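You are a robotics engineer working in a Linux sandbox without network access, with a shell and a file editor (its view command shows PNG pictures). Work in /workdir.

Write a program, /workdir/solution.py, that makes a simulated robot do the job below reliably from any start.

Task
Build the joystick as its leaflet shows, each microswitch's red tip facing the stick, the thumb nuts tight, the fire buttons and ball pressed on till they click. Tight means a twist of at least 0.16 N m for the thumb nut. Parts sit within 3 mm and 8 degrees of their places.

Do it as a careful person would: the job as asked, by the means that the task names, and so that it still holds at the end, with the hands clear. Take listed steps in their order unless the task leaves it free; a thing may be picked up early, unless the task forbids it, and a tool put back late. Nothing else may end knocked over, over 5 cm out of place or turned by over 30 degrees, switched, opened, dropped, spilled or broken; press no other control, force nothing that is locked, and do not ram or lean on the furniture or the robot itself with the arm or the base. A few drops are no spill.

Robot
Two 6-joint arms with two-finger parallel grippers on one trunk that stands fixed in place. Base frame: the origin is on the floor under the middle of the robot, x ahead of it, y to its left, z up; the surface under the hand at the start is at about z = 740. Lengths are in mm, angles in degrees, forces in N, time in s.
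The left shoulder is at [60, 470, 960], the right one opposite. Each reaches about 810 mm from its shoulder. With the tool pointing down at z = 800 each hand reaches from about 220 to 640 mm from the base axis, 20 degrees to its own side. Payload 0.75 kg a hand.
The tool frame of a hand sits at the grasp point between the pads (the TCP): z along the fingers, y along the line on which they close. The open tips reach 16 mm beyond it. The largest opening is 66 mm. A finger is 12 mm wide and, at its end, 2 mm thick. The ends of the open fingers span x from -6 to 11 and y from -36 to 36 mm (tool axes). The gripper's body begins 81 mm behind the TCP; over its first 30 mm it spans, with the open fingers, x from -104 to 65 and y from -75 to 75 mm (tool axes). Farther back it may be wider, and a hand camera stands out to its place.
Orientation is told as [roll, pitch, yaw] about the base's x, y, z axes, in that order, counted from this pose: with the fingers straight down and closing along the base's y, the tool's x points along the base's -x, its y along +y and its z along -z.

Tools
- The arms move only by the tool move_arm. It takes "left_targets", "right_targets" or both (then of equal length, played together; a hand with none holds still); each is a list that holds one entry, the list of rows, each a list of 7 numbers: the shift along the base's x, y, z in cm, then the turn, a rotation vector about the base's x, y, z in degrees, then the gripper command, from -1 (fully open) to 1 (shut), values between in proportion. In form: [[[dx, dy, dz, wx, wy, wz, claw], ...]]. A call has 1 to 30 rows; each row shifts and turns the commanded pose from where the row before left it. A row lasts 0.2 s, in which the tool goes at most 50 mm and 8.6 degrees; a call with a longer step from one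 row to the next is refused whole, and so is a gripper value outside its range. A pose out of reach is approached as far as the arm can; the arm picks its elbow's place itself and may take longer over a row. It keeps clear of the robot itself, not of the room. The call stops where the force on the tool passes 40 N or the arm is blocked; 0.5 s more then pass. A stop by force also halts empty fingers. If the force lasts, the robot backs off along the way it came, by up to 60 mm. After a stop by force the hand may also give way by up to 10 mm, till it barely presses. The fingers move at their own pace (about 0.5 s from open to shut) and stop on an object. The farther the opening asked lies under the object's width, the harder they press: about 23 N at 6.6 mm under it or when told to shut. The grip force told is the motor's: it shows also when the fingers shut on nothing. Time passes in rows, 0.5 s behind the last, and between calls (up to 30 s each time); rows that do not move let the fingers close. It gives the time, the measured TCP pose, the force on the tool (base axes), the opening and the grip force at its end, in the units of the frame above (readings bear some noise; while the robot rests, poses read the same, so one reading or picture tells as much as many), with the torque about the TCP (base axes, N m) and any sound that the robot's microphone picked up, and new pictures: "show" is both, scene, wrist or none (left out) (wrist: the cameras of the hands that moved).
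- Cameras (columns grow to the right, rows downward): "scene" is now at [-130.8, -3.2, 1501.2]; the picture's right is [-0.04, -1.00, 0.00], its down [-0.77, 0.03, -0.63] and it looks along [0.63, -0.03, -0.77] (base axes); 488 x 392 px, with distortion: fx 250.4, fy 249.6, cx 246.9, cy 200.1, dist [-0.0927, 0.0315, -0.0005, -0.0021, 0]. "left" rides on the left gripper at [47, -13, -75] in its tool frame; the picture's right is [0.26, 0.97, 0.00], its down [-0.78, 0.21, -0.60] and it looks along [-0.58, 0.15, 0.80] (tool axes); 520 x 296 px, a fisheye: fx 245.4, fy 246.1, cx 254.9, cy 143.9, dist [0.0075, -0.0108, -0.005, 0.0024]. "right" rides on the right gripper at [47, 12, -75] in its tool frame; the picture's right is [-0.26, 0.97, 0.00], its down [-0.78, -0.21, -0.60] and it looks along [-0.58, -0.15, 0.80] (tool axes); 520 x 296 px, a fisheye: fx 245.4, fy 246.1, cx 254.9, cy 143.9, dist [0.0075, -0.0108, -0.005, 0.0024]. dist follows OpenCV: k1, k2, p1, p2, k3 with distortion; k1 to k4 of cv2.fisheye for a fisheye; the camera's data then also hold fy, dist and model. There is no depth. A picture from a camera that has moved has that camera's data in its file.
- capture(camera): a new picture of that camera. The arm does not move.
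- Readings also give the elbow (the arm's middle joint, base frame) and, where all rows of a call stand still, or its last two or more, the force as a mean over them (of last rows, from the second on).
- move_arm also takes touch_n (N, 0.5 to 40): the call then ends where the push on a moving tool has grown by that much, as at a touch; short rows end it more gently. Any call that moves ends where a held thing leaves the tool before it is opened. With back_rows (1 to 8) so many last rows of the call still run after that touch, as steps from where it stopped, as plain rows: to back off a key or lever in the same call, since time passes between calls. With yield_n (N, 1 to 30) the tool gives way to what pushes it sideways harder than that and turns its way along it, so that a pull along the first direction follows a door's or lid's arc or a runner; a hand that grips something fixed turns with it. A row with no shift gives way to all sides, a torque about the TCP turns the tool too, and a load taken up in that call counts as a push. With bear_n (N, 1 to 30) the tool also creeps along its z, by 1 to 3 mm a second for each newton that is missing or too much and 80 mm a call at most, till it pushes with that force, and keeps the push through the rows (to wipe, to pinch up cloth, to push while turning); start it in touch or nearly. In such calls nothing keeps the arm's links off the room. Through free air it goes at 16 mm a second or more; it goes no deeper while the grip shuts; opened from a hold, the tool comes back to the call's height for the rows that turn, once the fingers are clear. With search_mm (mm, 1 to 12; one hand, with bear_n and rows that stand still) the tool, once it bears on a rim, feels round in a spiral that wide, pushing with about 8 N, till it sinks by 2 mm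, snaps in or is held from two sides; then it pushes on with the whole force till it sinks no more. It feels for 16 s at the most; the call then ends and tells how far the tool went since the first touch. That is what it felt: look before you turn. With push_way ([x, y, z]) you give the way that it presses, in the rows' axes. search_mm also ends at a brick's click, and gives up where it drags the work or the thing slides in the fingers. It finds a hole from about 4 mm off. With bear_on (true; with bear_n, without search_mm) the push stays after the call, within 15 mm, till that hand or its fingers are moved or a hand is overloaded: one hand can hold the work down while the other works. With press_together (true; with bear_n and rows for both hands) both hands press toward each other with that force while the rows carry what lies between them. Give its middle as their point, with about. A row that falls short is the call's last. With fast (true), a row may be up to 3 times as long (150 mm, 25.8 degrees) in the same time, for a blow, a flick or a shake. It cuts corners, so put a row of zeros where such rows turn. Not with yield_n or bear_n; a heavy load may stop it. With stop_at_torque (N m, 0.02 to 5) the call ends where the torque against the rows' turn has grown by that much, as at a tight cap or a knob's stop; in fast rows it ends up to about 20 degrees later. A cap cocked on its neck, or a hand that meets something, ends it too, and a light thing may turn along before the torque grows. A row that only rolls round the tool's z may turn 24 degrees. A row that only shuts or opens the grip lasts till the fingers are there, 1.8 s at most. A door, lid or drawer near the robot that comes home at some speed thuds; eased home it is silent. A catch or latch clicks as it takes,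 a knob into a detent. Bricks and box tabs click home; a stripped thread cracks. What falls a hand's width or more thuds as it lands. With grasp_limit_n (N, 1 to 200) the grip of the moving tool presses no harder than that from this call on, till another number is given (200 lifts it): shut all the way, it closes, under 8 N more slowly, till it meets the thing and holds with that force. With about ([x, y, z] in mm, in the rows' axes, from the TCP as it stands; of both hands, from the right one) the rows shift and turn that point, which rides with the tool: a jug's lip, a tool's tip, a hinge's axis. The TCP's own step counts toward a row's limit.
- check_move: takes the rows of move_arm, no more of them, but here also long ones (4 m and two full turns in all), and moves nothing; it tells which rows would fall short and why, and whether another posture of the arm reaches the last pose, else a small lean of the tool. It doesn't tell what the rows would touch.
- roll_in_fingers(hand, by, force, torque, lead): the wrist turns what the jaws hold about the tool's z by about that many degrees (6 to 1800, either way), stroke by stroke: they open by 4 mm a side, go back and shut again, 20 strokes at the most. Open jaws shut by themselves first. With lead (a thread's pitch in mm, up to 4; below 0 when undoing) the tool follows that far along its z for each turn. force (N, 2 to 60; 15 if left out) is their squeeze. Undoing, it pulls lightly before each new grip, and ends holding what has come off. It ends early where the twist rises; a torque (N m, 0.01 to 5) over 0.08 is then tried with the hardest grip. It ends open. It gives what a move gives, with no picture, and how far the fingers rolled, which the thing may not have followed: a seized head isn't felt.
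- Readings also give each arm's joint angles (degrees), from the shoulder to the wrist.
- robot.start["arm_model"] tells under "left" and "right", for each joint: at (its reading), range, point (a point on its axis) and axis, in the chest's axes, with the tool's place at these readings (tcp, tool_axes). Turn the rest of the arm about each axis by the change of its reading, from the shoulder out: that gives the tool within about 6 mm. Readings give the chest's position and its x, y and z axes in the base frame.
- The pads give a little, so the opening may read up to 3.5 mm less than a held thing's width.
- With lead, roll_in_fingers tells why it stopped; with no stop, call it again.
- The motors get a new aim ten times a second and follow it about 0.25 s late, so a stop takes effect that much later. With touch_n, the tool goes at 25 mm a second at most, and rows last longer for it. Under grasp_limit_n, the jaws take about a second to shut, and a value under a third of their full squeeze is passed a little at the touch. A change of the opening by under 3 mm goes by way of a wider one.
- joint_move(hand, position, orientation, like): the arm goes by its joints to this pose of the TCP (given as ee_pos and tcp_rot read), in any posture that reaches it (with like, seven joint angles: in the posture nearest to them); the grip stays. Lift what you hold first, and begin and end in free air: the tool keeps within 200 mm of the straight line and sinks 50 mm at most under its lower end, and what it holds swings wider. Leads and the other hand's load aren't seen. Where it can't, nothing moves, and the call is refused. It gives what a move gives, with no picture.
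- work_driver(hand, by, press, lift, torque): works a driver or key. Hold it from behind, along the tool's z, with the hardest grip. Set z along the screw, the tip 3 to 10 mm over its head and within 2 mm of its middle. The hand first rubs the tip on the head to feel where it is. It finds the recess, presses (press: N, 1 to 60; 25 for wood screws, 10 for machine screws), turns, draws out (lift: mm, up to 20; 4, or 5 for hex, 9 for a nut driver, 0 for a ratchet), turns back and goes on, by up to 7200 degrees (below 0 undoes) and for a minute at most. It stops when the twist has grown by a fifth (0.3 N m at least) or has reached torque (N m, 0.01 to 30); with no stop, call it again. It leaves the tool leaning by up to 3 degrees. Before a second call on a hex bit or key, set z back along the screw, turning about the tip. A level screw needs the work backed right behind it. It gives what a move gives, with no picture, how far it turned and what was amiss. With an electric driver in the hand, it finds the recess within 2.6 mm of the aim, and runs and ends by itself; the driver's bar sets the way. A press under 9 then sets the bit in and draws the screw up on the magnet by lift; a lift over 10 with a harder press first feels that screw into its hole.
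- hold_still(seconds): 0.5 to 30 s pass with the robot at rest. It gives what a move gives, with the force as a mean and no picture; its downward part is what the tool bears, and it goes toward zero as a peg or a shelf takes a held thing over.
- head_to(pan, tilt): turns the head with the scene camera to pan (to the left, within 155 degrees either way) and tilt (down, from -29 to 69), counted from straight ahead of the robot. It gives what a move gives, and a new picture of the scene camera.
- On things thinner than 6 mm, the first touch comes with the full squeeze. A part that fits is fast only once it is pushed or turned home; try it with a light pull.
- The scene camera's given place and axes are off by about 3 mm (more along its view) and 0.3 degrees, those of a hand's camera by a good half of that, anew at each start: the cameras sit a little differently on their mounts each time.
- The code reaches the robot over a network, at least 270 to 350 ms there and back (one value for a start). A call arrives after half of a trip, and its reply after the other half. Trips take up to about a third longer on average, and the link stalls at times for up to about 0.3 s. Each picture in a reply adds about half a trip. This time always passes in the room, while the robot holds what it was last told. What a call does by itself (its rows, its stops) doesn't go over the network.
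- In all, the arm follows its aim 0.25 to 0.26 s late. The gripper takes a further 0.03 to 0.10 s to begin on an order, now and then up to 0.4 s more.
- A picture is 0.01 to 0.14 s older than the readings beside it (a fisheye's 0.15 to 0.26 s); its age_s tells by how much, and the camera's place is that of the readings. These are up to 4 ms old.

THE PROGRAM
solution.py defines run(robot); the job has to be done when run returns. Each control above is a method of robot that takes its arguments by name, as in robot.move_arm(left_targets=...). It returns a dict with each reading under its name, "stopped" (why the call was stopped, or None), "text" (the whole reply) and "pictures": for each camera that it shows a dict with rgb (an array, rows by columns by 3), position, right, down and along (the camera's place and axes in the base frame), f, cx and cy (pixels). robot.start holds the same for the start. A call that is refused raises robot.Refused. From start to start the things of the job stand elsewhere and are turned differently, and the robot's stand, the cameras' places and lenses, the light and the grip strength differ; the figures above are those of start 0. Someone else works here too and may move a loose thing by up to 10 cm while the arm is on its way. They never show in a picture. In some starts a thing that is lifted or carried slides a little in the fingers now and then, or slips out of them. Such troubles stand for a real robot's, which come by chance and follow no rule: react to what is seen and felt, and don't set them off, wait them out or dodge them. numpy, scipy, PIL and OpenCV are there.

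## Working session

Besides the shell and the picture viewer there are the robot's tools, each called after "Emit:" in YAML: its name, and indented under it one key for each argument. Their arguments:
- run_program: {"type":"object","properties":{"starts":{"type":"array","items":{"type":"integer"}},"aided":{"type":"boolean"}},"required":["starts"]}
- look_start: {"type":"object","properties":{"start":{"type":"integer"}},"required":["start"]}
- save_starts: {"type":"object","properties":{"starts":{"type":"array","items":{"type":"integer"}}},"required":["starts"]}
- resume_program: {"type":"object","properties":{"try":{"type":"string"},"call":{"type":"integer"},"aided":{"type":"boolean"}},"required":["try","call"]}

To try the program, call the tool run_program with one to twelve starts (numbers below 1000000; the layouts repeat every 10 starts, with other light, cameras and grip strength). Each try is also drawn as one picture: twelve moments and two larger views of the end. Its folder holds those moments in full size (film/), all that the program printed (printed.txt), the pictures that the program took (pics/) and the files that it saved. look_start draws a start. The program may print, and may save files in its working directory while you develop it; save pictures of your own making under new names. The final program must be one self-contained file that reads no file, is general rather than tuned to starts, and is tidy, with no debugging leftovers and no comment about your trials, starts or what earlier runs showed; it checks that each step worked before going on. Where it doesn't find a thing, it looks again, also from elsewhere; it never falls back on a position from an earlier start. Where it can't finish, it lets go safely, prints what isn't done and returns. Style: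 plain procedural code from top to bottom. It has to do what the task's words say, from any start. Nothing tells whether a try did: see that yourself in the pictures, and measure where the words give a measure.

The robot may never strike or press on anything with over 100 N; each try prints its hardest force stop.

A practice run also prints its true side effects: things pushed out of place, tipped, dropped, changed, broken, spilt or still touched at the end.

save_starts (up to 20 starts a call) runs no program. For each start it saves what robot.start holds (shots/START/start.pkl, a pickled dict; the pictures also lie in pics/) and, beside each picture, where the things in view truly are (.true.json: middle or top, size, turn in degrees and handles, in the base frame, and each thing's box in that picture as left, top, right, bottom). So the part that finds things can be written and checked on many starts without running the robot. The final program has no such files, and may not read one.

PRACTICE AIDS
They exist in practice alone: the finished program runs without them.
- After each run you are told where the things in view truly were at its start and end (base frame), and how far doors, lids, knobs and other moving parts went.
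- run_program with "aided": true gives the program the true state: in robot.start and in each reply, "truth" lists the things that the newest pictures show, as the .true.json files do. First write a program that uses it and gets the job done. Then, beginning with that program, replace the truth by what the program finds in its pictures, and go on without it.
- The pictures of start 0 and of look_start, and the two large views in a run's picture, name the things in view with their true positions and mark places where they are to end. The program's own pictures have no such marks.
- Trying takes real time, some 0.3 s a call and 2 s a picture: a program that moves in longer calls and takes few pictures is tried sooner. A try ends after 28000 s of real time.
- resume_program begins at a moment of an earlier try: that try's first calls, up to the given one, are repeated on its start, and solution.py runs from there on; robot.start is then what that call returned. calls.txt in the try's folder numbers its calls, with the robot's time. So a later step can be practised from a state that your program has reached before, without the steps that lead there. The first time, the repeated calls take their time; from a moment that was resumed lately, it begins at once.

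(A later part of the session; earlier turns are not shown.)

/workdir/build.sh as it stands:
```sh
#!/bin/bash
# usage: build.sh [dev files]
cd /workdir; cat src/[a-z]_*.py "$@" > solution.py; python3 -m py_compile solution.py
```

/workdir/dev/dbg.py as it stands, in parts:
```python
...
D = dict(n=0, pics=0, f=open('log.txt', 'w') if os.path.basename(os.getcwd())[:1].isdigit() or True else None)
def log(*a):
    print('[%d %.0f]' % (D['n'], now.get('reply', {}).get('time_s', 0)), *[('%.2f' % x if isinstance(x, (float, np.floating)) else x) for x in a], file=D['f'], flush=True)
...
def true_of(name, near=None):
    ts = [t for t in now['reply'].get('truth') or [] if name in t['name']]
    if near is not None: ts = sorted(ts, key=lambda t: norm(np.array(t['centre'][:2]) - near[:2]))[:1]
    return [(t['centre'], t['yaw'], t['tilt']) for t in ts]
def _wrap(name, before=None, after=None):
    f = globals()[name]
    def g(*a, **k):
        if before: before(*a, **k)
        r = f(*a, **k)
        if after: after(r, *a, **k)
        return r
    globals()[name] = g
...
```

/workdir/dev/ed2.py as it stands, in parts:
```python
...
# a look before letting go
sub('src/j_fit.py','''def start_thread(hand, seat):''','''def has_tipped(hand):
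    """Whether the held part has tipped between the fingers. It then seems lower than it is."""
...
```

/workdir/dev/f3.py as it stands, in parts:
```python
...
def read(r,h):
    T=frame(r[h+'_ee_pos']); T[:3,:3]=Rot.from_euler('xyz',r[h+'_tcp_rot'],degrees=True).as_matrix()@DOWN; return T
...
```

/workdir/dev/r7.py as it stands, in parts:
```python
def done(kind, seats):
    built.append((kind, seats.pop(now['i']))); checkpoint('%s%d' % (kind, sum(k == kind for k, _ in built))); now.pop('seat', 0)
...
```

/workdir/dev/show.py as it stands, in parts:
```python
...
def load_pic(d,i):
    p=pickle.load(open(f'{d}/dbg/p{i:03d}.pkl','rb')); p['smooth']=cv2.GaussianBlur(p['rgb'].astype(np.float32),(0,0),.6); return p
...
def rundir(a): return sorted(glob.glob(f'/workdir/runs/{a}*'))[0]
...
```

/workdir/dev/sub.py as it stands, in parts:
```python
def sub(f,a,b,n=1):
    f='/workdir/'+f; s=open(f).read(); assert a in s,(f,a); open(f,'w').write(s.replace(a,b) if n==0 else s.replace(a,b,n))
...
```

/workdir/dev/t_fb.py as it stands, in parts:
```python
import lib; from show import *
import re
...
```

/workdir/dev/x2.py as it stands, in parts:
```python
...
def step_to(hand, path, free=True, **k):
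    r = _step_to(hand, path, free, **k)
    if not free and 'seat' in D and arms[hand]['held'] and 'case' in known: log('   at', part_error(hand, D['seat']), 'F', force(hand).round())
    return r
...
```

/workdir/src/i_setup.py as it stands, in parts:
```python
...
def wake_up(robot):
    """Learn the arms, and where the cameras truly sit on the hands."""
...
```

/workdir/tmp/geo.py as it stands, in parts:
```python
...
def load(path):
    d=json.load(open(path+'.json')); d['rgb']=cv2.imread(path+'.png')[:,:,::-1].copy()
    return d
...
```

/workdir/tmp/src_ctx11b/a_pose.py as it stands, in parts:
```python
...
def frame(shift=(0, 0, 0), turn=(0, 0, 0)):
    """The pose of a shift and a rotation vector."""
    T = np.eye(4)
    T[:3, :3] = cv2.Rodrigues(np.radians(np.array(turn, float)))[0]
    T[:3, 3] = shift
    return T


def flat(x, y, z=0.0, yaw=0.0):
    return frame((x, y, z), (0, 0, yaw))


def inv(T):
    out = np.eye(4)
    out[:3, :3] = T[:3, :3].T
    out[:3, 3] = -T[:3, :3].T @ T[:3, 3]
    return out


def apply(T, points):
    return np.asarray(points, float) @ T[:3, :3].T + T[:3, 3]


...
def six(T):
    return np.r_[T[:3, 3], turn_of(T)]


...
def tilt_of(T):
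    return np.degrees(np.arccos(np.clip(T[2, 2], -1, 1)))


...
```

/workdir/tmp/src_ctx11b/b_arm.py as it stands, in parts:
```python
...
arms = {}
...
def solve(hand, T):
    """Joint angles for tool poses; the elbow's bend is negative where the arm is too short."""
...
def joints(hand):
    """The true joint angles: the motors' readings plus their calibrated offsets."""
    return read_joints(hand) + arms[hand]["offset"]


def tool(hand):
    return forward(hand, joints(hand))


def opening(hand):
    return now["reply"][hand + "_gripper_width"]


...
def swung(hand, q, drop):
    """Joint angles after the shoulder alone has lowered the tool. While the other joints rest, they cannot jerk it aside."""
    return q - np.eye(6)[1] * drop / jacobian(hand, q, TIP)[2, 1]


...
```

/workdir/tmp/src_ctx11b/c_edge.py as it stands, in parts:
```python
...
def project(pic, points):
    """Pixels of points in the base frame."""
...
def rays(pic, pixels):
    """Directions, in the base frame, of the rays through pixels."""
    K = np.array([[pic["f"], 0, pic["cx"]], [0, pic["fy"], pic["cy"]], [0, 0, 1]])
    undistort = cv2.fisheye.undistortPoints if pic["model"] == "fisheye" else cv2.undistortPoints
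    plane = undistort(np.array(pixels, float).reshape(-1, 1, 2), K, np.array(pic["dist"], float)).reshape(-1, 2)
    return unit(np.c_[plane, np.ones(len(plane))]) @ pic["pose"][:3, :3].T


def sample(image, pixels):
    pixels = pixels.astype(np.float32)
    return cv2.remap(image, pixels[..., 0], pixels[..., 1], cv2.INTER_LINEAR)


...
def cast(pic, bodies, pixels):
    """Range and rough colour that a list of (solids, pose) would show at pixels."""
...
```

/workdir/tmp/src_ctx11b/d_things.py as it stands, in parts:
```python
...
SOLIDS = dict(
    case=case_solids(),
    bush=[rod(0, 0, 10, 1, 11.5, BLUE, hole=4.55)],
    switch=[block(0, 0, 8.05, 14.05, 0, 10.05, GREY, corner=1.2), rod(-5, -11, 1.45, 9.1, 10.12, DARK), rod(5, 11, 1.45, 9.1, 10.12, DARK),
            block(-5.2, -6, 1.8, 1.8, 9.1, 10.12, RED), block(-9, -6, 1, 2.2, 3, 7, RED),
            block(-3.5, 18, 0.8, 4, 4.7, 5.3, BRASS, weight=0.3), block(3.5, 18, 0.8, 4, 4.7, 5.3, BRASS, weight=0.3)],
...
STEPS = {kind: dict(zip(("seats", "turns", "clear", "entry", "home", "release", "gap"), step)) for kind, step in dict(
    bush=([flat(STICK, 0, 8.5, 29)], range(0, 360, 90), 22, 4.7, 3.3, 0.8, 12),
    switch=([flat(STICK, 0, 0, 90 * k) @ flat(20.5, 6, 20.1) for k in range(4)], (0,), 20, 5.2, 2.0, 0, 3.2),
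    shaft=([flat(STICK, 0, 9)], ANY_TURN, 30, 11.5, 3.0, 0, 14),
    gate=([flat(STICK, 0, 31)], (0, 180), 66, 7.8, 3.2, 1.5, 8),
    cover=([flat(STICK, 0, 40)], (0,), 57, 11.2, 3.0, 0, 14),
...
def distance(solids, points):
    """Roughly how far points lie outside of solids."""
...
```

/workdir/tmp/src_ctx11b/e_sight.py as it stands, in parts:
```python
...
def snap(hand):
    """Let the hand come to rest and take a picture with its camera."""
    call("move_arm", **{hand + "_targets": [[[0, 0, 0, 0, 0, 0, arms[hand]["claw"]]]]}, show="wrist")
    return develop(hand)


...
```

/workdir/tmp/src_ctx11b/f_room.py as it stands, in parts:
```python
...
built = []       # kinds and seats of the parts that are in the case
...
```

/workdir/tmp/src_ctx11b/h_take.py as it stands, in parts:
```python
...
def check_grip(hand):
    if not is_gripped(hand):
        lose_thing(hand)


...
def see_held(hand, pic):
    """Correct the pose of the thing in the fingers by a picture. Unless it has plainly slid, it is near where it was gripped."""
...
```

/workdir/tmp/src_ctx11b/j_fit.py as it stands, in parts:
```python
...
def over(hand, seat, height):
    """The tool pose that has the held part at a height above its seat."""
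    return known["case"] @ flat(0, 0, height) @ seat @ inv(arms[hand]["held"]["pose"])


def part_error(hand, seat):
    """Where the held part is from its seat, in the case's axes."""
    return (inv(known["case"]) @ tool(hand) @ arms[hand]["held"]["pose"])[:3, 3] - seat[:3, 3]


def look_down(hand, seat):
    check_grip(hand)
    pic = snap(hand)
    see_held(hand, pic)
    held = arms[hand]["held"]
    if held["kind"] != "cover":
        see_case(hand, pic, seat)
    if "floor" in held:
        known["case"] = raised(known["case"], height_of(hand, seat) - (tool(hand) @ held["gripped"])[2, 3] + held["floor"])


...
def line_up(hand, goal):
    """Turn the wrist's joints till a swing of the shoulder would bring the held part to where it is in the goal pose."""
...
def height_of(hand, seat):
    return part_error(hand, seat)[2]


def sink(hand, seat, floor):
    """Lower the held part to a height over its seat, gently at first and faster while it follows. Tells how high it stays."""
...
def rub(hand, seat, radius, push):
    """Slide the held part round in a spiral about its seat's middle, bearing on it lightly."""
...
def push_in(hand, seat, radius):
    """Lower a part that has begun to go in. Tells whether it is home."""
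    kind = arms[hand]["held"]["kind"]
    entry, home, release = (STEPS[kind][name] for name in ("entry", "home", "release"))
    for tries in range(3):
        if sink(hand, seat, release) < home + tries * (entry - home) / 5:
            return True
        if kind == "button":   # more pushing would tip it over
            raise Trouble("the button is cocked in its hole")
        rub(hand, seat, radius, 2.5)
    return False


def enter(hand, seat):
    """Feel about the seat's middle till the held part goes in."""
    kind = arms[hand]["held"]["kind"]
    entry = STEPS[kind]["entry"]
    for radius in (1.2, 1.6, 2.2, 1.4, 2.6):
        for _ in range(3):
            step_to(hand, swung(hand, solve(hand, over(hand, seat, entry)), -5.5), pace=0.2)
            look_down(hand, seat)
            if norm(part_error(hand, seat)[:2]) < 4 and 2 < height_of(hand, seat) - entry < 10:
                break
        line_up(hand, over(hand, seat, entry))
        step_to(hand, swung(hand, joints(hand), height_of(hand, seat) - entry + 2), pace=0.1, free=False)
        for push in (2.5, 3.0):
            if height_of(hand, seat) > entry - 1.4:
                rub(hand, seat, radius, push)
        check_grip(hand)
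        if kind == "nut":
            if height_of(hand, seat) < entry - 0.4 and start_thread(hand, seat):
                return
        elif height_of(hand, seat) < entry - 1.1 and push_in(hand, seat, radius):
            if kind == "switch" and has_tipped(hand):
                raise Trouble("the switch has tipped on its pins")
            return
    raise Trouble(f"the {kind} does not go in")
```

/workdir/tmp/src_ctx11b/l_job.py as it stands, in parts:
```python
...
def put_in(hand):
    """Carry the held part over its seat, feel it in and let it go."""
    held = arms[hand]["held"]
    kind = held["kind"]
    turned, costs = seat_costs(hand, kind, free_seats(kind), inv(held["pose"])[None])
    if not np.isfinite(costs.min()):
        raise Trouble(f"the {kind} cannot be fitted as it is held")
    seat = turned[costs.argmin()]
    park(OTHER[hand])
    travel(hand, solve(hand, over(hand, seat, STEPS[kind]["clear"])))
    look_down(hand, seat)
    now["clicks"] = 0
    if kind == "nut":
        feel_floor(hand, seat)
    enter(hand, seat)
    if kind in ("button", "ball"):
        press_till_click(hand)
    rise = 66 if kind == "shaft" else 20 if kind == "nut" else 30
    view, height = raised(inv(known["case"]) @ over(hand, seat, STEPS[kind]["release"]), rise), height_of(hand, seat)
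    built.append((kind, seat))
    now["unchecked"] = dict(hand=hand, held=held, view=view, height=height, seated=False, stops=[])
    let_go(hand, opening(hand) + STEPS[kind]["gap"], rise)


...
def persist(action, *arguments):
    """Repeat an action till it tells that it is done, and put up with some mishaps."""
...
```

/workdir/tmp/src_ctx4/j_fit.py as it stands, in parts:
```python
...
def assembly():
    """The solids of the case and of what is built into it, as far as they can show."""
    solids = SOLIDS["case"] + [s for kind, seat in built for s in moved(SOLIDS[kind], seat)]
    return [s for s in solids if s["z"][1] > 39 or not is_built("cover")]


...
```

```bash
cd /workdir && sed -n 62,71p src/g_plan.py; grep -n "def assembly" -A12 src/f_room.py | head -30; cat > dev/sw9.py <<'EOF'
import glob,re,numpy as np
rows=[]
for d in sorted(glob.glob('/workdir/runs/04[3678]_*')):
    L=open(d+'/log.txt').read().split('\n'); done=[]; cur=None
    for l in L:
        m=re.search(r'ENTER switch (\w+) \[ *(\S+) +(\S+) +(\S+) +(\S+) +([-\d.]+)',l)
        if m: cur=dict(run=d[-11:],k=round(float(m.group(6))/90)%4,hand=m.group(1),ev=[],done=list(done)); rows.append(cur)
        elif cur is not None:
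            if '] IN ' in l: cur['in']=l.split('IN ')[1]
            if 'FITTED switch' in l: cur['ev'].append(l.split('FITTED switch ')[1][:130])
            if 'WEDGED' in l: cur['ev'].append('WEDGED')
            if 'TAMP' in l or 'TAKE BACK' in l: cur['ev'].append(l.split('] ')[1])
            if 'TROUBLE' in l: cur['ev'].append(l.split('] ')[1][:50]); cur=None
            elif 'DONE switch' in l: done.append(cur['k']); cur=None
print(len(rows), 'crowded', sum((r['k']+1)%4 in r['done'] for r in rows))
for r in rows:
    if len(r['ev'])!=1 or 'TROUBLE' in r['ev'][0]: print(r['run'],r['k'],r['done'],'CROWDED'*((r['k']+1)%4 in r['done']),r.get('in'),' ; '.join(r['ev'])[:210])
EOF
python3 dev/sw9.py | head -40
```

```text
def seat_costs(hand, kind, seats, grips, extra=0.0):
    """The seats with all their turns, and the costs of fitting a part there with each grip."""
    turned = np.array([seat @ flat(0, 0, 0, yaw) for seat in seats for yaw in STEPS[kind]["turns"]])
    poses = known["case"] @ flat(0, 0, STEPS[kind]["release"]) @ turned[:, None] @ grips
    if is_built("cover"):
        extra = extra + 1.5 * np.abs(poses[..., :3, 0] @ known["case"][:3, 0])   # the boss stays in the camera's view
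    if kind == "nut":
        extra = extra + np.maximum(solve(hand, poses)[..., 5] + 50, 0) / 40   # the wrist has room for a stroke
    return turned, pose_costs(hand, poses, HOLDS[kind][0]["width"] + 1, 1.5, -2, kind, extra)

15:def assembly():
16-    """The solids of the case and of what is built into it, as far as they can show."""
17-    solids = SOLIDS["case"] + [s for kind, seat in built for s in moved(SOLIDS[kind], seat)]
18-    return [s for s in solids if s["z"][1] > 39 or not is_built("cover")]
19-
20-
21-def bodies(without=None):
22-    """Solids and poses of everything whose place is known."""
23-    things = []
24-    if "case" in known and without != "case":
25-        things += [("case", known["case"])] + [(kind, known["case"] @ seat) for kind, seat in built]
26-    if "rest" in known:
27-        on_rest = [("gate", known["rest"]), ("shaft", known["rest"] @ SHAFT_ON_REST)]
194 crowded 74
047_start43 2 []  [ 0.9  0.4 -0.3] None true [-4.3  5.4  7.9] yaw 6 tilt 29 case [282.0, -32.0] -89.00 ; None true [-4.3  5.4  7.9] yaw 6 tilt 29 case [282.0, -32.0] -89.00 ; TROUBLE the switch is not on its seat @ bring_home
047_start43 2 [0, 1]  None TROUBLE the switch does not go in @ enter < put_in
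047_start43 2 [0, 1]  None TROUBLE the switch does not go in @ enter < put_in
047_start43 2 [0, 1]  None 
048_start50 1 [0]  [ 2.1  0.7 -0. ] [ 0.9 -3.4  6.3 -7.7  0.9  2.4] true [-1.   3.3  4.9] yaw 1 tilt 0 case [269.0, 4.0] 89.00 ; TAMP ; [-0.4  0.5 -0.6  0.9 -0.  -0.5] true [-2.   4.3  4.9] yaw 0 tilt 0 case [269.0, 4.0] 89.00
```

```bash
cd /workdir && cp -r src tmp/src_ctx12a && cat > tmp/ed1.py <<'EOF'
import sys; sys.path.insert(0, 'dev')
from sub import sub
sub('src/j_fit.py', '''def look_down(hand, seat):
    check_grip(hand)
    pic = snap(hand)
    see_held(hand, pic)
    held = arms[hand]["held"]
''', '''def follow_pivot(hand, pic):
    """Pressed on its bush, the held shaft may pivot between the fingers. Its top end shows how far it has since the last picture."""
    held = arms[hand]["held"]
    if "last seen" in held:
        before, T = held["last seen"]
        uv = project(before, apply(T, np.mgrid[-4:4.1:0.5, -4:4.1:0.5, 62:81:6].reshape(3, -1).T))
        depth = np.minimum(cast(before, [(SOLIDS["shaft"], T)], uv)[0], 1000)
        points = apply(inv(T), before["pose"][:3, 3] + rays(before, uv) * depth[:, None])
        top = (points[:, 2] > 50) & (depth < 1000)
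        turns = [frame((0, 0, 30), (0, angle, 0)) @ flat(0, 0, -30) for angle in np.arange(-24, 24.1, 0.5)]
        tones = sample(pic["smooth"], project(pic, np.array([apply(tool(hand) @ held["pose"] @ turn, points[top]) for turn in turns])))
        turn = turns[np.log((tones.mean(2) + 10) / (sample(before["smooth"], uv[None, top]).mean(2) + 10)).std(1).argmin()]
        held["pose"], held["gripped"] = held["pose"] @ turn, held["gripped"] @ turn
    see_held(hand, pic)
    held["last seen"] = pic, tool(hand) @ held["pose"]


def look_down(hand, seat):
    check_grip(hand)
    held, pic = arms[hand]["held"], snap(hand)
    (follow_pivot if held["kind"] == "shaft" else see_held)(hand, pic)
''')
sub('src/j_fit.py', '''    for tries in range(3):
        if sink(hand, seat, release) < home + tries * (entry - home) / 5:
''', '''    for tries in range(3):
        if sink(hand, seat, release) < home + tries * (0.3 if kind == "shaft" else (entry - home) / 5):
''')
sub('src/j_fit.py', '''    entry = STEPS[kind]["entry"]
    for radius in''', '''    entry = STEPS[kind]["entry"]
    begun = entry - (3.5 if kind == "shaft" else 1.1)   # below this height the part has begun to go in
    for radius in''')
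sub('src/j_fit.py', '''            if height_of(hand, seat) > entry - 1.4:
''', '''            if height_of(hand, seat) > begun - 0.3:
''')
sub('src/j_fit.py', '''        elif height_of(hand, seat) < entry - 1.1 and push_in''', '''        elif height_of(hand, seat) < begun and push_in''')
sub('src/l_job.py', '''    built.append((kind, seat))
''', '''    roomy = kind == "switch" and distance(assembly(), apply(seat, (-26.5, 14.5, 5))) > 0   # the next switch is not in yet
    built.append((kind, seat))
''')
sub('src/l_job.py', '''opening(hand) + STEPS[kind]["gap"], rise)''', '''opening(hand) + STEPS[kind]["gap"] + 3 * roomy, rise)''')
EOF
python3 tmp/ed1.py; ./build.sh; cat dev/lib.py | head -30
cat > dev/sh6.py <<'EOF'
from show import *
import lib
G = follow_pivot.__globals__
for run in sys.argv[1:]:
    d = rundir(run); print(run); held = None
    for f in sorted(glob.glob(d + '/dbg/p*.pkl'))[40:]:
        p = pickle.load(open(f, 'rb')); h = p['held']
        if not h or h['kind'] != 'shaft': continue
        p = load_pic(d, int(f[-7:-4]))
        held = held or dict(h)
        tl = p['pose'] @ inv(p['mount'])
        G['arms']['x'] = dict(held=held); G['tool'] = lambda hand: tl; G['bodies'] = lambda k=None: p['bodies']
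        t0 = time.process_time(); follow_pivot('x', p); dt = time.process_time() - t0
        t = {x['name']: x for x in p['truth']}; s, c = t.get('stick shaft'), t.get('joystick case')
        if not (s and c): continue
        C = flat(*c['centre'][:2], 740, c['yaw']) @ STEPS['shaft']['seats'][0]
        M = inv(p['bodies'][0][1] @ STEPS['shaft']['seats'][0]) @ tl @ held['pose']
        print('  ', f[-8:-4], 'true mid', apply(inv(C), s['centre']).round(1), 'tilt', s['tilt'], '| mid', apply(M, (0, 0, 40)).round(1), 'tilt %.1f' % tilt_of(M), 'foot', M[:3, 3].round(1), '%.2fs' % dt)
EOF
cd dev; sed -i 's/^import lib$/import time/' sh6.py; python3 sh6.py 046_start38 046_start35 046_start33 047_start41 047_start48 048_start56 2>&1 | head -60
```

```text
import glob,pickle,json,sys
for f in sorted(glob.glob('/workdir/src/[a-z]_*.py')): exec(compile(open(f).read(),f,'exec'))
np.set_printoptions(suppress=True,linewidth=220,precision=2)
class Fake: pass
def load_start(s):
    Fake.start=pickle.load(open(f'/workdir/shots/{s}/start.pkl','rb')); now.update(robot=Fake,reply=Fake.start)
    for h in HANDS: set_up_arm(h)
def truth(s): return json.load(open(f'/workdir/shots/{s}/pics/000_scene.true.json'))['things']
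def overlay(p,items,s=2,g=.7,mask=True):
    im=(255*(p['rgb'][:,:,::-1]/255.)**g).astype(np.uint8); im=cv2.resize(im,None,fx=s,fy=s,interpolation=cv2.INTER_CUBIC)
    if mask: cv2.drawContours(im,cv2.findContours(cv2.resize(p['free'],None,fx=s,fy=s,interpolation=cv2.INTER_NEAREST),cv2.RETR_LIST,cv2.CHAIN_APPROX_NONE)[0],-1,(255,0,0),1)
    for k,(solids,T) in enumerate(items):
        e=visible_edges(p,solids,T,[it for j,it in enumerate(items) if j!=k],1.5)
        if e is None: continue
        for u in project(p,apply(T,e[0])): cv2.circle(im,tuple((((u+.5)*s-.5)*16).round().astype(int)),14,[(0,255,0),(255,0,255),(0,255,255),(255,255,0)][k%4],-1,cv2.LINE_AA,4)
    return im
def sheet(ims,c,path='/workdir/tmp/a.png'):
    h=max(i.shape[0] for i in ims); w=max(i.shape[1] for i in ims); ims=[cv2.copyMakeBorder(i,0,h-i.shape[0],0,w-i.shape[1],0) for i in ims]
    while len(ims)%c: ims.append(ims[0]*0)
    cv2.imwrite(path,np.vstack([np.hstack(ims[i:i+c]) for i in range(0,len(ims),c)]))
046_start38
   p068 true mid [ 2.   0.6 72. ] tilt 1 | mid [ 1.4  1.5 70.9] tilt 0.5 foot [ 1.2  1.3 30.9] 0.16s
   p069 true mid [ 1.   0.6 57. ] tilt 0 | mid [ 0.7  1.  56.4] tilt 0.9 foot [ 1.   1.5 16.4] 0.13s
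   p070 true mid [ 1.  -0.4 58. ] tilt 6 | mid [ 1.4 -1.4 56. ] tilt 5.5 foot [ 0.7 -5.2 16.2] 0.17s
   p071 true mid [ 2.1  2.6 59. ] tilt 8 | mid [ 1.8  0.7 56.8] tilt 8.1 foot [ 0.6 -4.8 17.2] 0.22s
   p072 true mid [ 2.1  2.6 59. ] tilt 9 | mid [ 2.2  1.3 57.4] tilt 8.1 foot [ 1.  -4.2 17.8] 0.23s
   p073 true mid [ 3.1  2.5 59. ] tilt 9 | mid [ 2.1  1.3 57.2] tilt 8.2 foot [ 0.9 -4.3 17.6] 0.11s
   p075 true mid [ 1.   1.6 70. ] tilt 10 | mid [ 0.4  0.1 68.5] tilt 9.0 foot [-1.5 -5.9 29. ] 0.10s
   p076 true mid [ 3.1  3.5 59. ] tilt 9 | mid [ 3.   1.1 57.8] tilt 7.9 foot [ 2.  -4.3 18.2] 0.09s
   p077 true mid [ 2.1  2.6 60. ] tilt 9 | mid [ 1.6  0.6 58. ] tilt 8.2 foot [ 0.7 -5.1 18.4] 0.10s
   p078 true mid [ 0.   1.6 58. ] tilt 9 | mid [-0.2 -0.1 55.4] tilt 8.4 foot [-1.8 -5.7 15.8] 0.10s
   p079 true mid [ 3.   1.5 59. ] tilt 9 | mid [ 2.2  0.3 56.8] tilt 8.0 foot [ 1.  -5.1 17.2] 0.11s
   p080 true mid [ 3.1  3.5 59. ] tilt 9 | mid [ 3.   1.1 57.2] tilt 7.9 foot [ 2.1 -4.3 17.6] 0.11s
   p082 true mid [ 1.   1.6 74. ] tilt 9 | mid [ 0.   0.4 72. ] tilt 8.3 foot [-1.5 -5.2 32.4] 0.13s
   p083 true mid [ 2.1  2.6 57. ] tilt 9 | mid [ 1.1  0.9 55.3] tilt 8.4 foot [-0.3 -4.8 15.8] 0.12s
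   p084 true mid [ 3.   1.5 59. ] tilt 9 | mid [ 2.3 -0.8 57.3] tilt 8.3 foot [ 1.4 -6.5 17.7] 0.11s
   p085 true mid [ 2.   1.6 59. ] tilt 9 | mid [ 1.2  0.3 57.4] tilt 8.1 foot [-0.2 -5.3 17.8] 0.11s
   p086 true mid [ 2.   1.6 59. ] tilt 9 | mid [ 2.1 -0.9 57.6] tilt 8.3 foot [ 0.9 -6.5 18. ] 0.11s
   p087 true mid [ 2.   1.6 59. ] tilt 9 | mid [ 2.2  0.3 57.1] tilt 8.1 foot [ 0.9 -5.2 17.5] 0.09s
   p089 true mid [ 0.   0.6 71. ] tilt 9 | mid [-0.  -1.  68.5] tilt 8.6 foot [-1.6 -6.8 29. ] 0.09s
   p090 true mid [ 1.   1.6 58. ] tilt 9 | mid [ 1.9  0.1 57.1] tilt 8.2 foot [ 0.5 -5.4 17.5] 0.09s
   p091 true mid [ 2.   1.6 58. ] tilt 9 | mid [ 2.3  0.1 56.1] tilt 7.9 foot [ 1.  -5.2 16.5] 0.09s
   p092 true mid [ 2.   1.6 59. ] tilt 9 | mid [ 2.   0.3 57.2] tilt 8.3 foot [ 0.6 -5.3 17.6] 0.09s
   p093 true mid [ 2.   1.6 59. ] tilt 9 | mid [ 2.7 -0.8 57. ] tilt 8.1 foot [ 1.5 -6.3 17.4] 0.09s
   p094 true mid [ 4.1  3.5 61. ] tilt 9 | mid [ 3.9  1.5 58.7] tilt 7.9 foot [ 3.  -4.  19.1] 0.10s
   p095 true mid [ 2.   1.6 59. ] tilt 9 | mid [ 1.6 -0.4 56.8] tilt 8.0 foot [ 0.5 -5.9 17.2] 0.09s
   p097 true mid [-0.1 -2.4 68. ] tilt 9 | mid [ 0.4 -4.5 66.8] tilt 8.2 foot [-1.2 -9.9 27.2] 0.09s
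   p098 true mid [ 2.1  2.6 59. ] tilt 9 | mid [ 2.1  0.6 57.5] tilt 7.8 foot [ 0.9 -4.6 17.9] 0.09s
046_start35
   p074 true mid [ 1.   1.9 73. ] tilt 1 | mid [ 0.7  0.8 70.1] tilt 0.4 foot [ 0.5  0.9 30.1] 0.06s
   p075 true mid [-0.2  1.1 60. ] tilt 0 | mid [ 0.   1.2 56.6] tilt 0.5 foot [ 0.3  1.4 16.6] 0.08s
   p076 true mid [-1.4  0.4 61. ] tilt 2 | mid [-1.3 -0.8 57. ] tilt 2.7 foot [-0.8 -2.6 17. ] 0.08s
046_start33
   p068 true mid [-2.  -1.7 71. ] tilt 0 | mid [-0.9 -0.8 70.7] tilt 0.6 foot [-1.1 -1.2 30.7] 0.08s
   p069 true mid [-3.  -1.6 57. ] tilt 0 | mid [-2.4 -1.1 57.2] tilt 0.4 foot [-2.5 -1.3 17.2] 0.09s
   p070 true mid [-2.  -1.7 58. ] tilt 0 | mid [-1.3 -0.9 57.4] tilt 1.3 foot [-1.9 -1.6 17.4] 0.09s
047_start41
   p077 true mid [ 1.9 -5.7 67. ] tilt 1 | mid [ 2.  -5.6 69.1] tilt 1.0 foot [ 1.7 -6.2 29.1] 0.11s
   p078 true mid [ 0.   1.3 54. ] tilt 2 | mid [-1.4  2.1 57.2] tilt 1.1 foot [-1.1  2.8 17.2] 0.15s
   p079 true mid [-1.  -0.7 50. ] tilt 1 | mid [-0.4 -0.6 53. ] tilt 1.4 foot [ 0.5 -0.1 13. ] 0.14s
   p080 true mid [ 2.   1.3 57. ] tilt 0 | mid [ 2.2  1.8 60.1] tilt 1.3 foot [ 3.   2.3 20.1] 0.15s
047_start48
   p065 true mid [ 1.  3. 65.] tilt 1 | mid [ 0.3  2.7 72.9] tilt 0.8 foot [-0.1  2.5 32.9] 0.10s
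   p066 true mid [ 4.  2. 51.] tilt 1 | mid [ 2.2  1.6 59.5] tilt 0.3 foot [ 2.3  1.8 19.5] 0.14s
   p067 true mid [ 3.  1. 51.] tilt 1 | mid [ 2.2  1.1 58.8] tilt 0.6 foot [ 2.6  1.3 18.8] 0.13s
   p068 true mid [ 4.  1. 51.] tilt 1 | mid [ 2.6  0.8 58.7] tilt 0.6 foot [ 2.8  1.1 18.7] 0.13s
048_start56
   p074 true mid [-2.  -0.3 70. ] tilt 1 | mid [-2.1  1.2 70.8] tilt 0.6 foot [-2.3  1.5 30.8] 0.10s
   p075 true mid [ 3.1  2.5 58. ] tilt 2 | mid [ 3.4  2.8 58. ] tilt 1.7 foot [ 4.5  3.1 18. ] 0.13s
   p076 true mid [ 3.   1.5 59. ] tilt 1 | mid [ 2.9  0.9 58.2] tilt 0.5 foot [ 2.7  1.1 18.2] 0.12s
```

```bash
cd /workdir; ls tmp | grep -i "src_\|final"; grep -n -A14 "TAKE .* shaft" runs/047_start48/log.txt | cut -c1-200 | head -40; ls runs/047_start48 | head -30
```

```text
final_B.py
src_ctx10a
src_ctx10b
src_ctx11a
src_ctx11b
src_ctx12a
src_ctx4
src_ctx6a
src_ctx7a
src_ctx8a
src_ctx9a
270:[222 541] TAKE left shaft cost 0.3 tilt 8 at [642.8 335.  748.2   0.1 138.4] q [ -11.  -22.   40.   -4.   66. -148.]
271-[224 550]   fit p64 shaft q 0.63 [642.1 336.3 748.6   0.5 138.4] moved [-0.1  0.5  0.4  0.3  0.4 -0. ]
272-[225 552]   settle [ 0.9  0.6 -0.4] -> [ 0.9  0.6 -0.4] 0
273-[226 553]   settle [-0.6 -0.   0.8] -> [-0.6 -0.   0.8] 0
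274-[227 555]   CALL move_arm {} stopped in row 1 (left hand): the held thing left the tool; the commanded pose is now the  |  
275-[235 567] TOUCH went 11.79 steps 5 at 37.09 13.40 [-9.   2.7  3.3]
276-[237 570]   settle [ 2.8  2.1 -6. ] -> [ 1.9 -1.4  1.5] 2
277-[239 574]  taken, width 7.30 force [-1.3, 0.1, -7.4]
278-[239 574] CHECKPOINT put_shaft_239
279-[242 583]   fit p65 shaft q 0.79 [276.5 -10.6 782.1   1.1 -89.8] moved [-1.5 -0.5 -0.1 -0.3  0.1 -0. ]
280-[242 583]   fit p65 shaft q 0.51 [275.8  -9.5 782.1   1.  -89.7] moved [-2.6 -1.2 -0.1 -0.2 -0.  -0. ]
281-[242 583] HELD p65 shaft tilt 1.10 foot [-1.  -0.5 42.3] true [([281.0, -8.0, 814.0], 80.0, 1)]
282-[242 583]   fit p65 several q 0.76 [274.1 -28.6 739.7   0.5 -89.9] moved [ 0.1  0.1 -0.3 -0.2  0.4  0. ]
283-[242 583] ENTER shaft left [-18.   0.   9.   0.   0.] err [-0.3  2.3 33.3] in hand [-1.  -0.5 42.3] q [-67. -27.  43.   3.  83.  22.]
284-[244 587]   fit p66 shaft q 0.89 [276.  -13.1 768.3   0.3 -89.7] moved [-1.6 -0.4 -0.1 -0.2  0.2 -0. ]
calls.txt
cp_case_44.pkl
cp_done_ball_800.pkl
cp_done_bush_102.pkl
cp_done_button_712.pkl
cp_done_button_744.pkl
cp_done_cover_325.pkl
cp_done_gate_299.pkl
cp_done_nut_502.pkl
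cp_done_nut_678.pkl
cp_done_shaft_274.pkl
cp_done_switch_126.pkl
cp_done_switch_148.pkl
cp_done_switch_190.pkl
cp_done_switch_220.pkl
cp_done_washer_772.pkl
cp_home_ball_799.pkl
cp_home_bush_88.pkl
cp_home_button_710.pkl
cp_home_button_742.pkl
cp_home_cover_324.pkl
cp_home_gate_297.pkl
cp_home_nut_372.pkl
cp_home_nut_546.pkl
cp_home_shaft_272.pkl
cp_home_switch_124.pkl
cp_home_switch_146.pkl
cp_home_switch_188.pkl
cp_home_switch_218.pkl
cp_home_washer_770.pkl
```

```bash
cd /workdir && cat > tmp/ed2.py <<'EOF'
import sys; sys.path.insert(0, 'dev')
from sub import sub
sub('src/j_fit.py', '''tries * (0.3 if kind == "shaft" else (entry - home) / 5):''', '''tries * (0.9 if kind == "shaft" else (entry - home) / 5):''')
sub('src/j_fit.py', '''    begun = entry - (3.5 if kind == "shaft" else 1.1)   # below this height the part has begun to go in
''', '''    depth, pushes = (5, (2.5, 3, 3)) if kind == "shaft" else (1.1, (2.5, 3))   # the shaft must be well in before it is pushed
''')
sub('src/j_fit.py', '''        for push in (2.5, 3.0):
            if height_of(hand, seat) > begun - 0.3:
''', '''        for push in pushes:
            if height_of(hand, seat) > entry - depth - 0.3:
''')
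sub('src/j_fit.py', '''height_of(hand, seat) < begun and push_in''', '''height_of(hand, seat) < entry - depth and push_in''')
sub('src/j_fit.py', '''def follow_pivot(hand, pic):
    """Pressed on its bush, the held shaft may pivot between the fingers. Its top end shows how far it has since the last picture."""
    held = arms[hand]["held"]
    if "last seen" in held:
        before, T = held["last seen"]
        uv = project(before, apply(T, np.mgrid[-4:4.1:0.5, -4:4.1:0.5, 62:81:6].reshape(3, -1).T))
        depth = np.minimum(cast(before, [(SOLIDS["shaft"], T)], uv)[0], 1000)
        points = apply(inv(T), before["pose"][:3, 3] + rays(before, uv) * depth[:, None])
        top = (points[:, 2] > 50) & (depth < 1000)
        turns = [frame((0, 0, 30), (0, angle, 0)) @ flat(0, 0, -30) for angle in np.arange(-24, 24.1, 0.5)]
        tones = sample(pic["smooth"], project(pic, np.array([apply(tool(hand) @ held["pose"] @ turn, points[top]) for turn in turns])))
        turn = turns[np.log((tones.mean(2) + 10) / (sample(before["smooth"], uv[None, top]).mean(2) + 10)).std(1).argmin()]
        held["pose"], held["gripped"] = held["pose"] @ turn, held["gripped"] @ turn
    see_held(hand, pic)
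    held["last seen"] = pic, tool(hand) @ held["pose"]


def look_down(hand, seat):
    check_grip(hand)
    held, pic = arms[hand]["held"], snap(hand)
    (follow_pivot if held["kind"] == "shaft" else see_held)(hand, pic)
''', '''def follow_pivot(hand, pic):
    """Pressed on its bush, the held shaft may pivot between the fingers. Its top end shows how far it has since the last look."""
    held = arms[hand]["held"]
    before, T = held["last look"]
    uv = project(before, apply(T, np.mgrid[-4:4.1:0.5, -4:4.1:0.5, 62:81:6].reshape(3, -1).T))
    depth = np.minimum(cast(before, [(SOLIDS["shaft"], T)], uv)[0], 1000)
    points = apply(inv(T), before["pose"][:3, 3] + rays(before, uv) * depth[:, None])
    top = (points[:, 2] > 50) & (depth < 1000)
    turns = [frame((0, 0, 30), (0, angle, 0)) @ flat(0, 0, -30) for angle in sorted(np.arange(-24, 24.1, 0.5), key=abs)]
    tones = sample(pic["smooth"], project(pic, np.array([apply(tool(hand) @ held["pose"] @ turn, points[top]) for turn in turns])))
    turn = turns[np.log((tones.mean(2) + 10) / (sample(before["smooth"], uv[None, top]).mean(2) + 10)).std(1).argmin()]
    held["pose"], held["gripped"] = held["pose"] @ turn, held["gripped"] @ turn


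def look_down(hand, seat):
    check_grip(hand)
    held, pic = arms[hand]["held"], snap(hand)
    if held["kind"] == "shaft" and "last look" in held:
        follow_pivot(hand, pic)
    see_held(hand, pic)
    held["last look"] = pic, tool(hand) @ held["pose"]
''')
EOF
python3 tmp/ed2.py; sed -n '/^def sample/,/^def block/p' src/c_edge.py; sed -n '/^def enter/,$p' src/j_fit.py
cd dev; sed -i "s/t0 = time.process_time(); follow_pivot('x', p);/t0 = time.process_time(); 'last look' in held and follow_pivot('x', p); see_held('x', p); held['last look'] = p, tl @ held['pose'];/" sh6.py; python3 sh6.py $(cd ../runs; ls -d 046_* 048_*) 2>&1 | awk '{print}' | grep -v "^0" | awk '{for(i=1;i<=NF;i++) if($i=="tilt"){printf "%s ", $(i+1)}; printf "; "} END{print ""}' | fold -w 200
```

```text
def sample(image, pixels):
    pixels = pixels.astype(np.float32)
    return cv2.remap(image, pixels[..., 0], pixels[..., 1], cv2.INTER_LINEAR)


def block(x, y, half_x, half_y, z0, z1, colour, hole=None, corner=0.5, weight=1.0):
def enter(hand, seat):
    """Feel about the seat's middle till the held part goes in."""
    kind = arms[hand]["held"]["kind"]
    entry = STEPS[kind]["entry"]
    depth, pushes = (5, (2.5, 3, 3)) if kind == "shaft" else (1.1, (2.5, 3))   # the shaft must be well in before it is pushed
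    for radius in (1.2, 1.6, 2.2, 1.4, 2.6):
        for _ in range(3):
            step_to(hand, swung(hand, solve(hand, over(hand, seat, entry)), -5.5), pace=0.2)
            look_down(hand, seat)
            if norm(part_error(hand, seat)[:2]) < 4 and 2 < height_of(hand, seat) - entry < 10:
                break
        line_up(hand, over(hand, seat, entry))
        step_to(hand, swung(hand, joints(hand), height_of(hand, seat) - entry + 2), pace=0.1, free=False)
        for push in pushes:
            if height_of(hand, seat) > entry - depth - 0.3:
                rub(hand, seat, radius, push)
        check_grip(hand)
        if kind == "nut":
            if height_of(hand, seat) < entry - 0.4 and start_thread(hand, seat):
                return
        elif height_of(hand, seat) < entry - depth and push_in(hand, seat, radius):
            if kind == "switch" and has_tipped(hand):
                raise Trouble("the switch has tipped on its pins")
            return
    raise Trouble(f"the {kind} does not go in")


1 0.6 ; 1 0.4 ; 0 0.9 ; 0 0.7 ; 0 0.4 ; 1 0.4 ; 0 0.6 ; 0 0.4 ; 0 1.3 ; 0 0.4 ; 0 0.7 ; 1 0.4 ; 0 0.5 ; 2 2.7 ; 1 0.7 ; 2 0.3 ; 1 0.5 ; 1 0.5 ; 1 0.5 ; 0 0.9 ; 6 5.5 ; 8 8.1 ; 9 8.1 ; 9 8.2 ; 10 9.0 ;
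 9 7.9 ; 9 8.2 ; 9 8.4 ; 9 8.0 ; 9 7.9 ; 9 8.3 ; 9 8.4 ; 9 8.3 ; 9 8.1 ; 9 8.3 ; 9 8.1 ; 9 8.6 ; 9 8.2 ; 9 7.9 ; 9 8.3 ; 9 8.1 ; 9 7.9 ; 9 8.0 ; 9 8.2 ; 9 7.8 ; 1 0.7 ; 1 0.8 ; 1 2.3 ; 1 2.4 ; 1 1.0 ;
 0 0.4 ; 1 0.6 ; 2 0.7 ; 2 0.7 ; 1 0.9 ; 1 1.3 ; 1 0.6 ; 1 0.3 ; 0 0.2 ; 1 0.3 ; 0 0.1 ; 1 0.8 ; 1 0.6 ; 0 0.5 ; 1 0.6 ; 2 1.7 ; 1 0.5 ; 0 0.4 ; 0 0.7 ; 1 0.2 ; 1 0.6 ; 1 0.6 ; 1 0.3 ; 0 0.1 ; 0 0.2 ;
 0 0.3 ; 0 0.3 ; 
```

```bash
cd /workdir && cat > dev/e54.py <<'EOF'
_see_held = see_held
def see_held(hand, pic):
    _see_held(hand, pic); h = arms[hand]['held']; T = tool(hand) @ h['pose']
    if h['kind'] == 'shaft': log('HELD p%d' % pic['id'], h['kind'], 'tilt', tilt_of(T), 'foot', h['pose'][:3, 3], 'true', true_of(h['kind'], T[:3, 3]))
_wrap('follow_pivot', lambda h, p: D.update(g0=arms[h]['held']['gripped']), lambda r, h, p: log('PIVOT', six(inv(D['g0']) @ arms[h]['held']['gripped'])[4]))
_wrap('has_tipped', None, lambda r, h: r and log('TIPPED', arms[h]['held']['kind']))
_wrap('let_go', None, lambda r, h, w, *a: log('  let go to', w, opening(h)))
_enter = enter
def enter(hand, seat):
    if arms[hand]['held']['kind'] == 'shaft' and not D.get('missed') and D['n'] % 3:
        D['missed'] = 1
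        rng = np.random.default_rng(D['n']); a = rng.uniform(0, 2 * np.pi)
        wrong = flat(3.2 * np.cos(a), 3.2 * np.sin(a)) @ seat
        step_to(hand, swung(hand, solve(hand, over(hand, wrong, 11.5)), -5.5), pace=0.2)
        look_down(hand, seat); line_up(hand, over(hand, wrong, 11.5))
        step_to(hand, swung(hand, joints(hand), height_of(hand, wrong) - 9.5), pace=0.1, free=False)
        sink(hand, wrong, 0); rub(hand, wrong, 1.2, 2.5); sink(hand, wrong, 0)
        log('MISSED ON PURPOSE', part_error(hand, seat))
    _enter(hand, seat)
def run(robot):
    try:
        wake_up(robot); persist(get_ready)
        for kind in ('bush', 'switch', 'shaft'): persist(build_in, kind)
    except Exception: log(traceback.format_exc())
    log('END', [k for k, _ in built])
    raise RuntimeError('experiment ends here')
EOF
./build.sh dev/dbg.py dev/x2.py dev/e54.py
```

```text
(no output)
```

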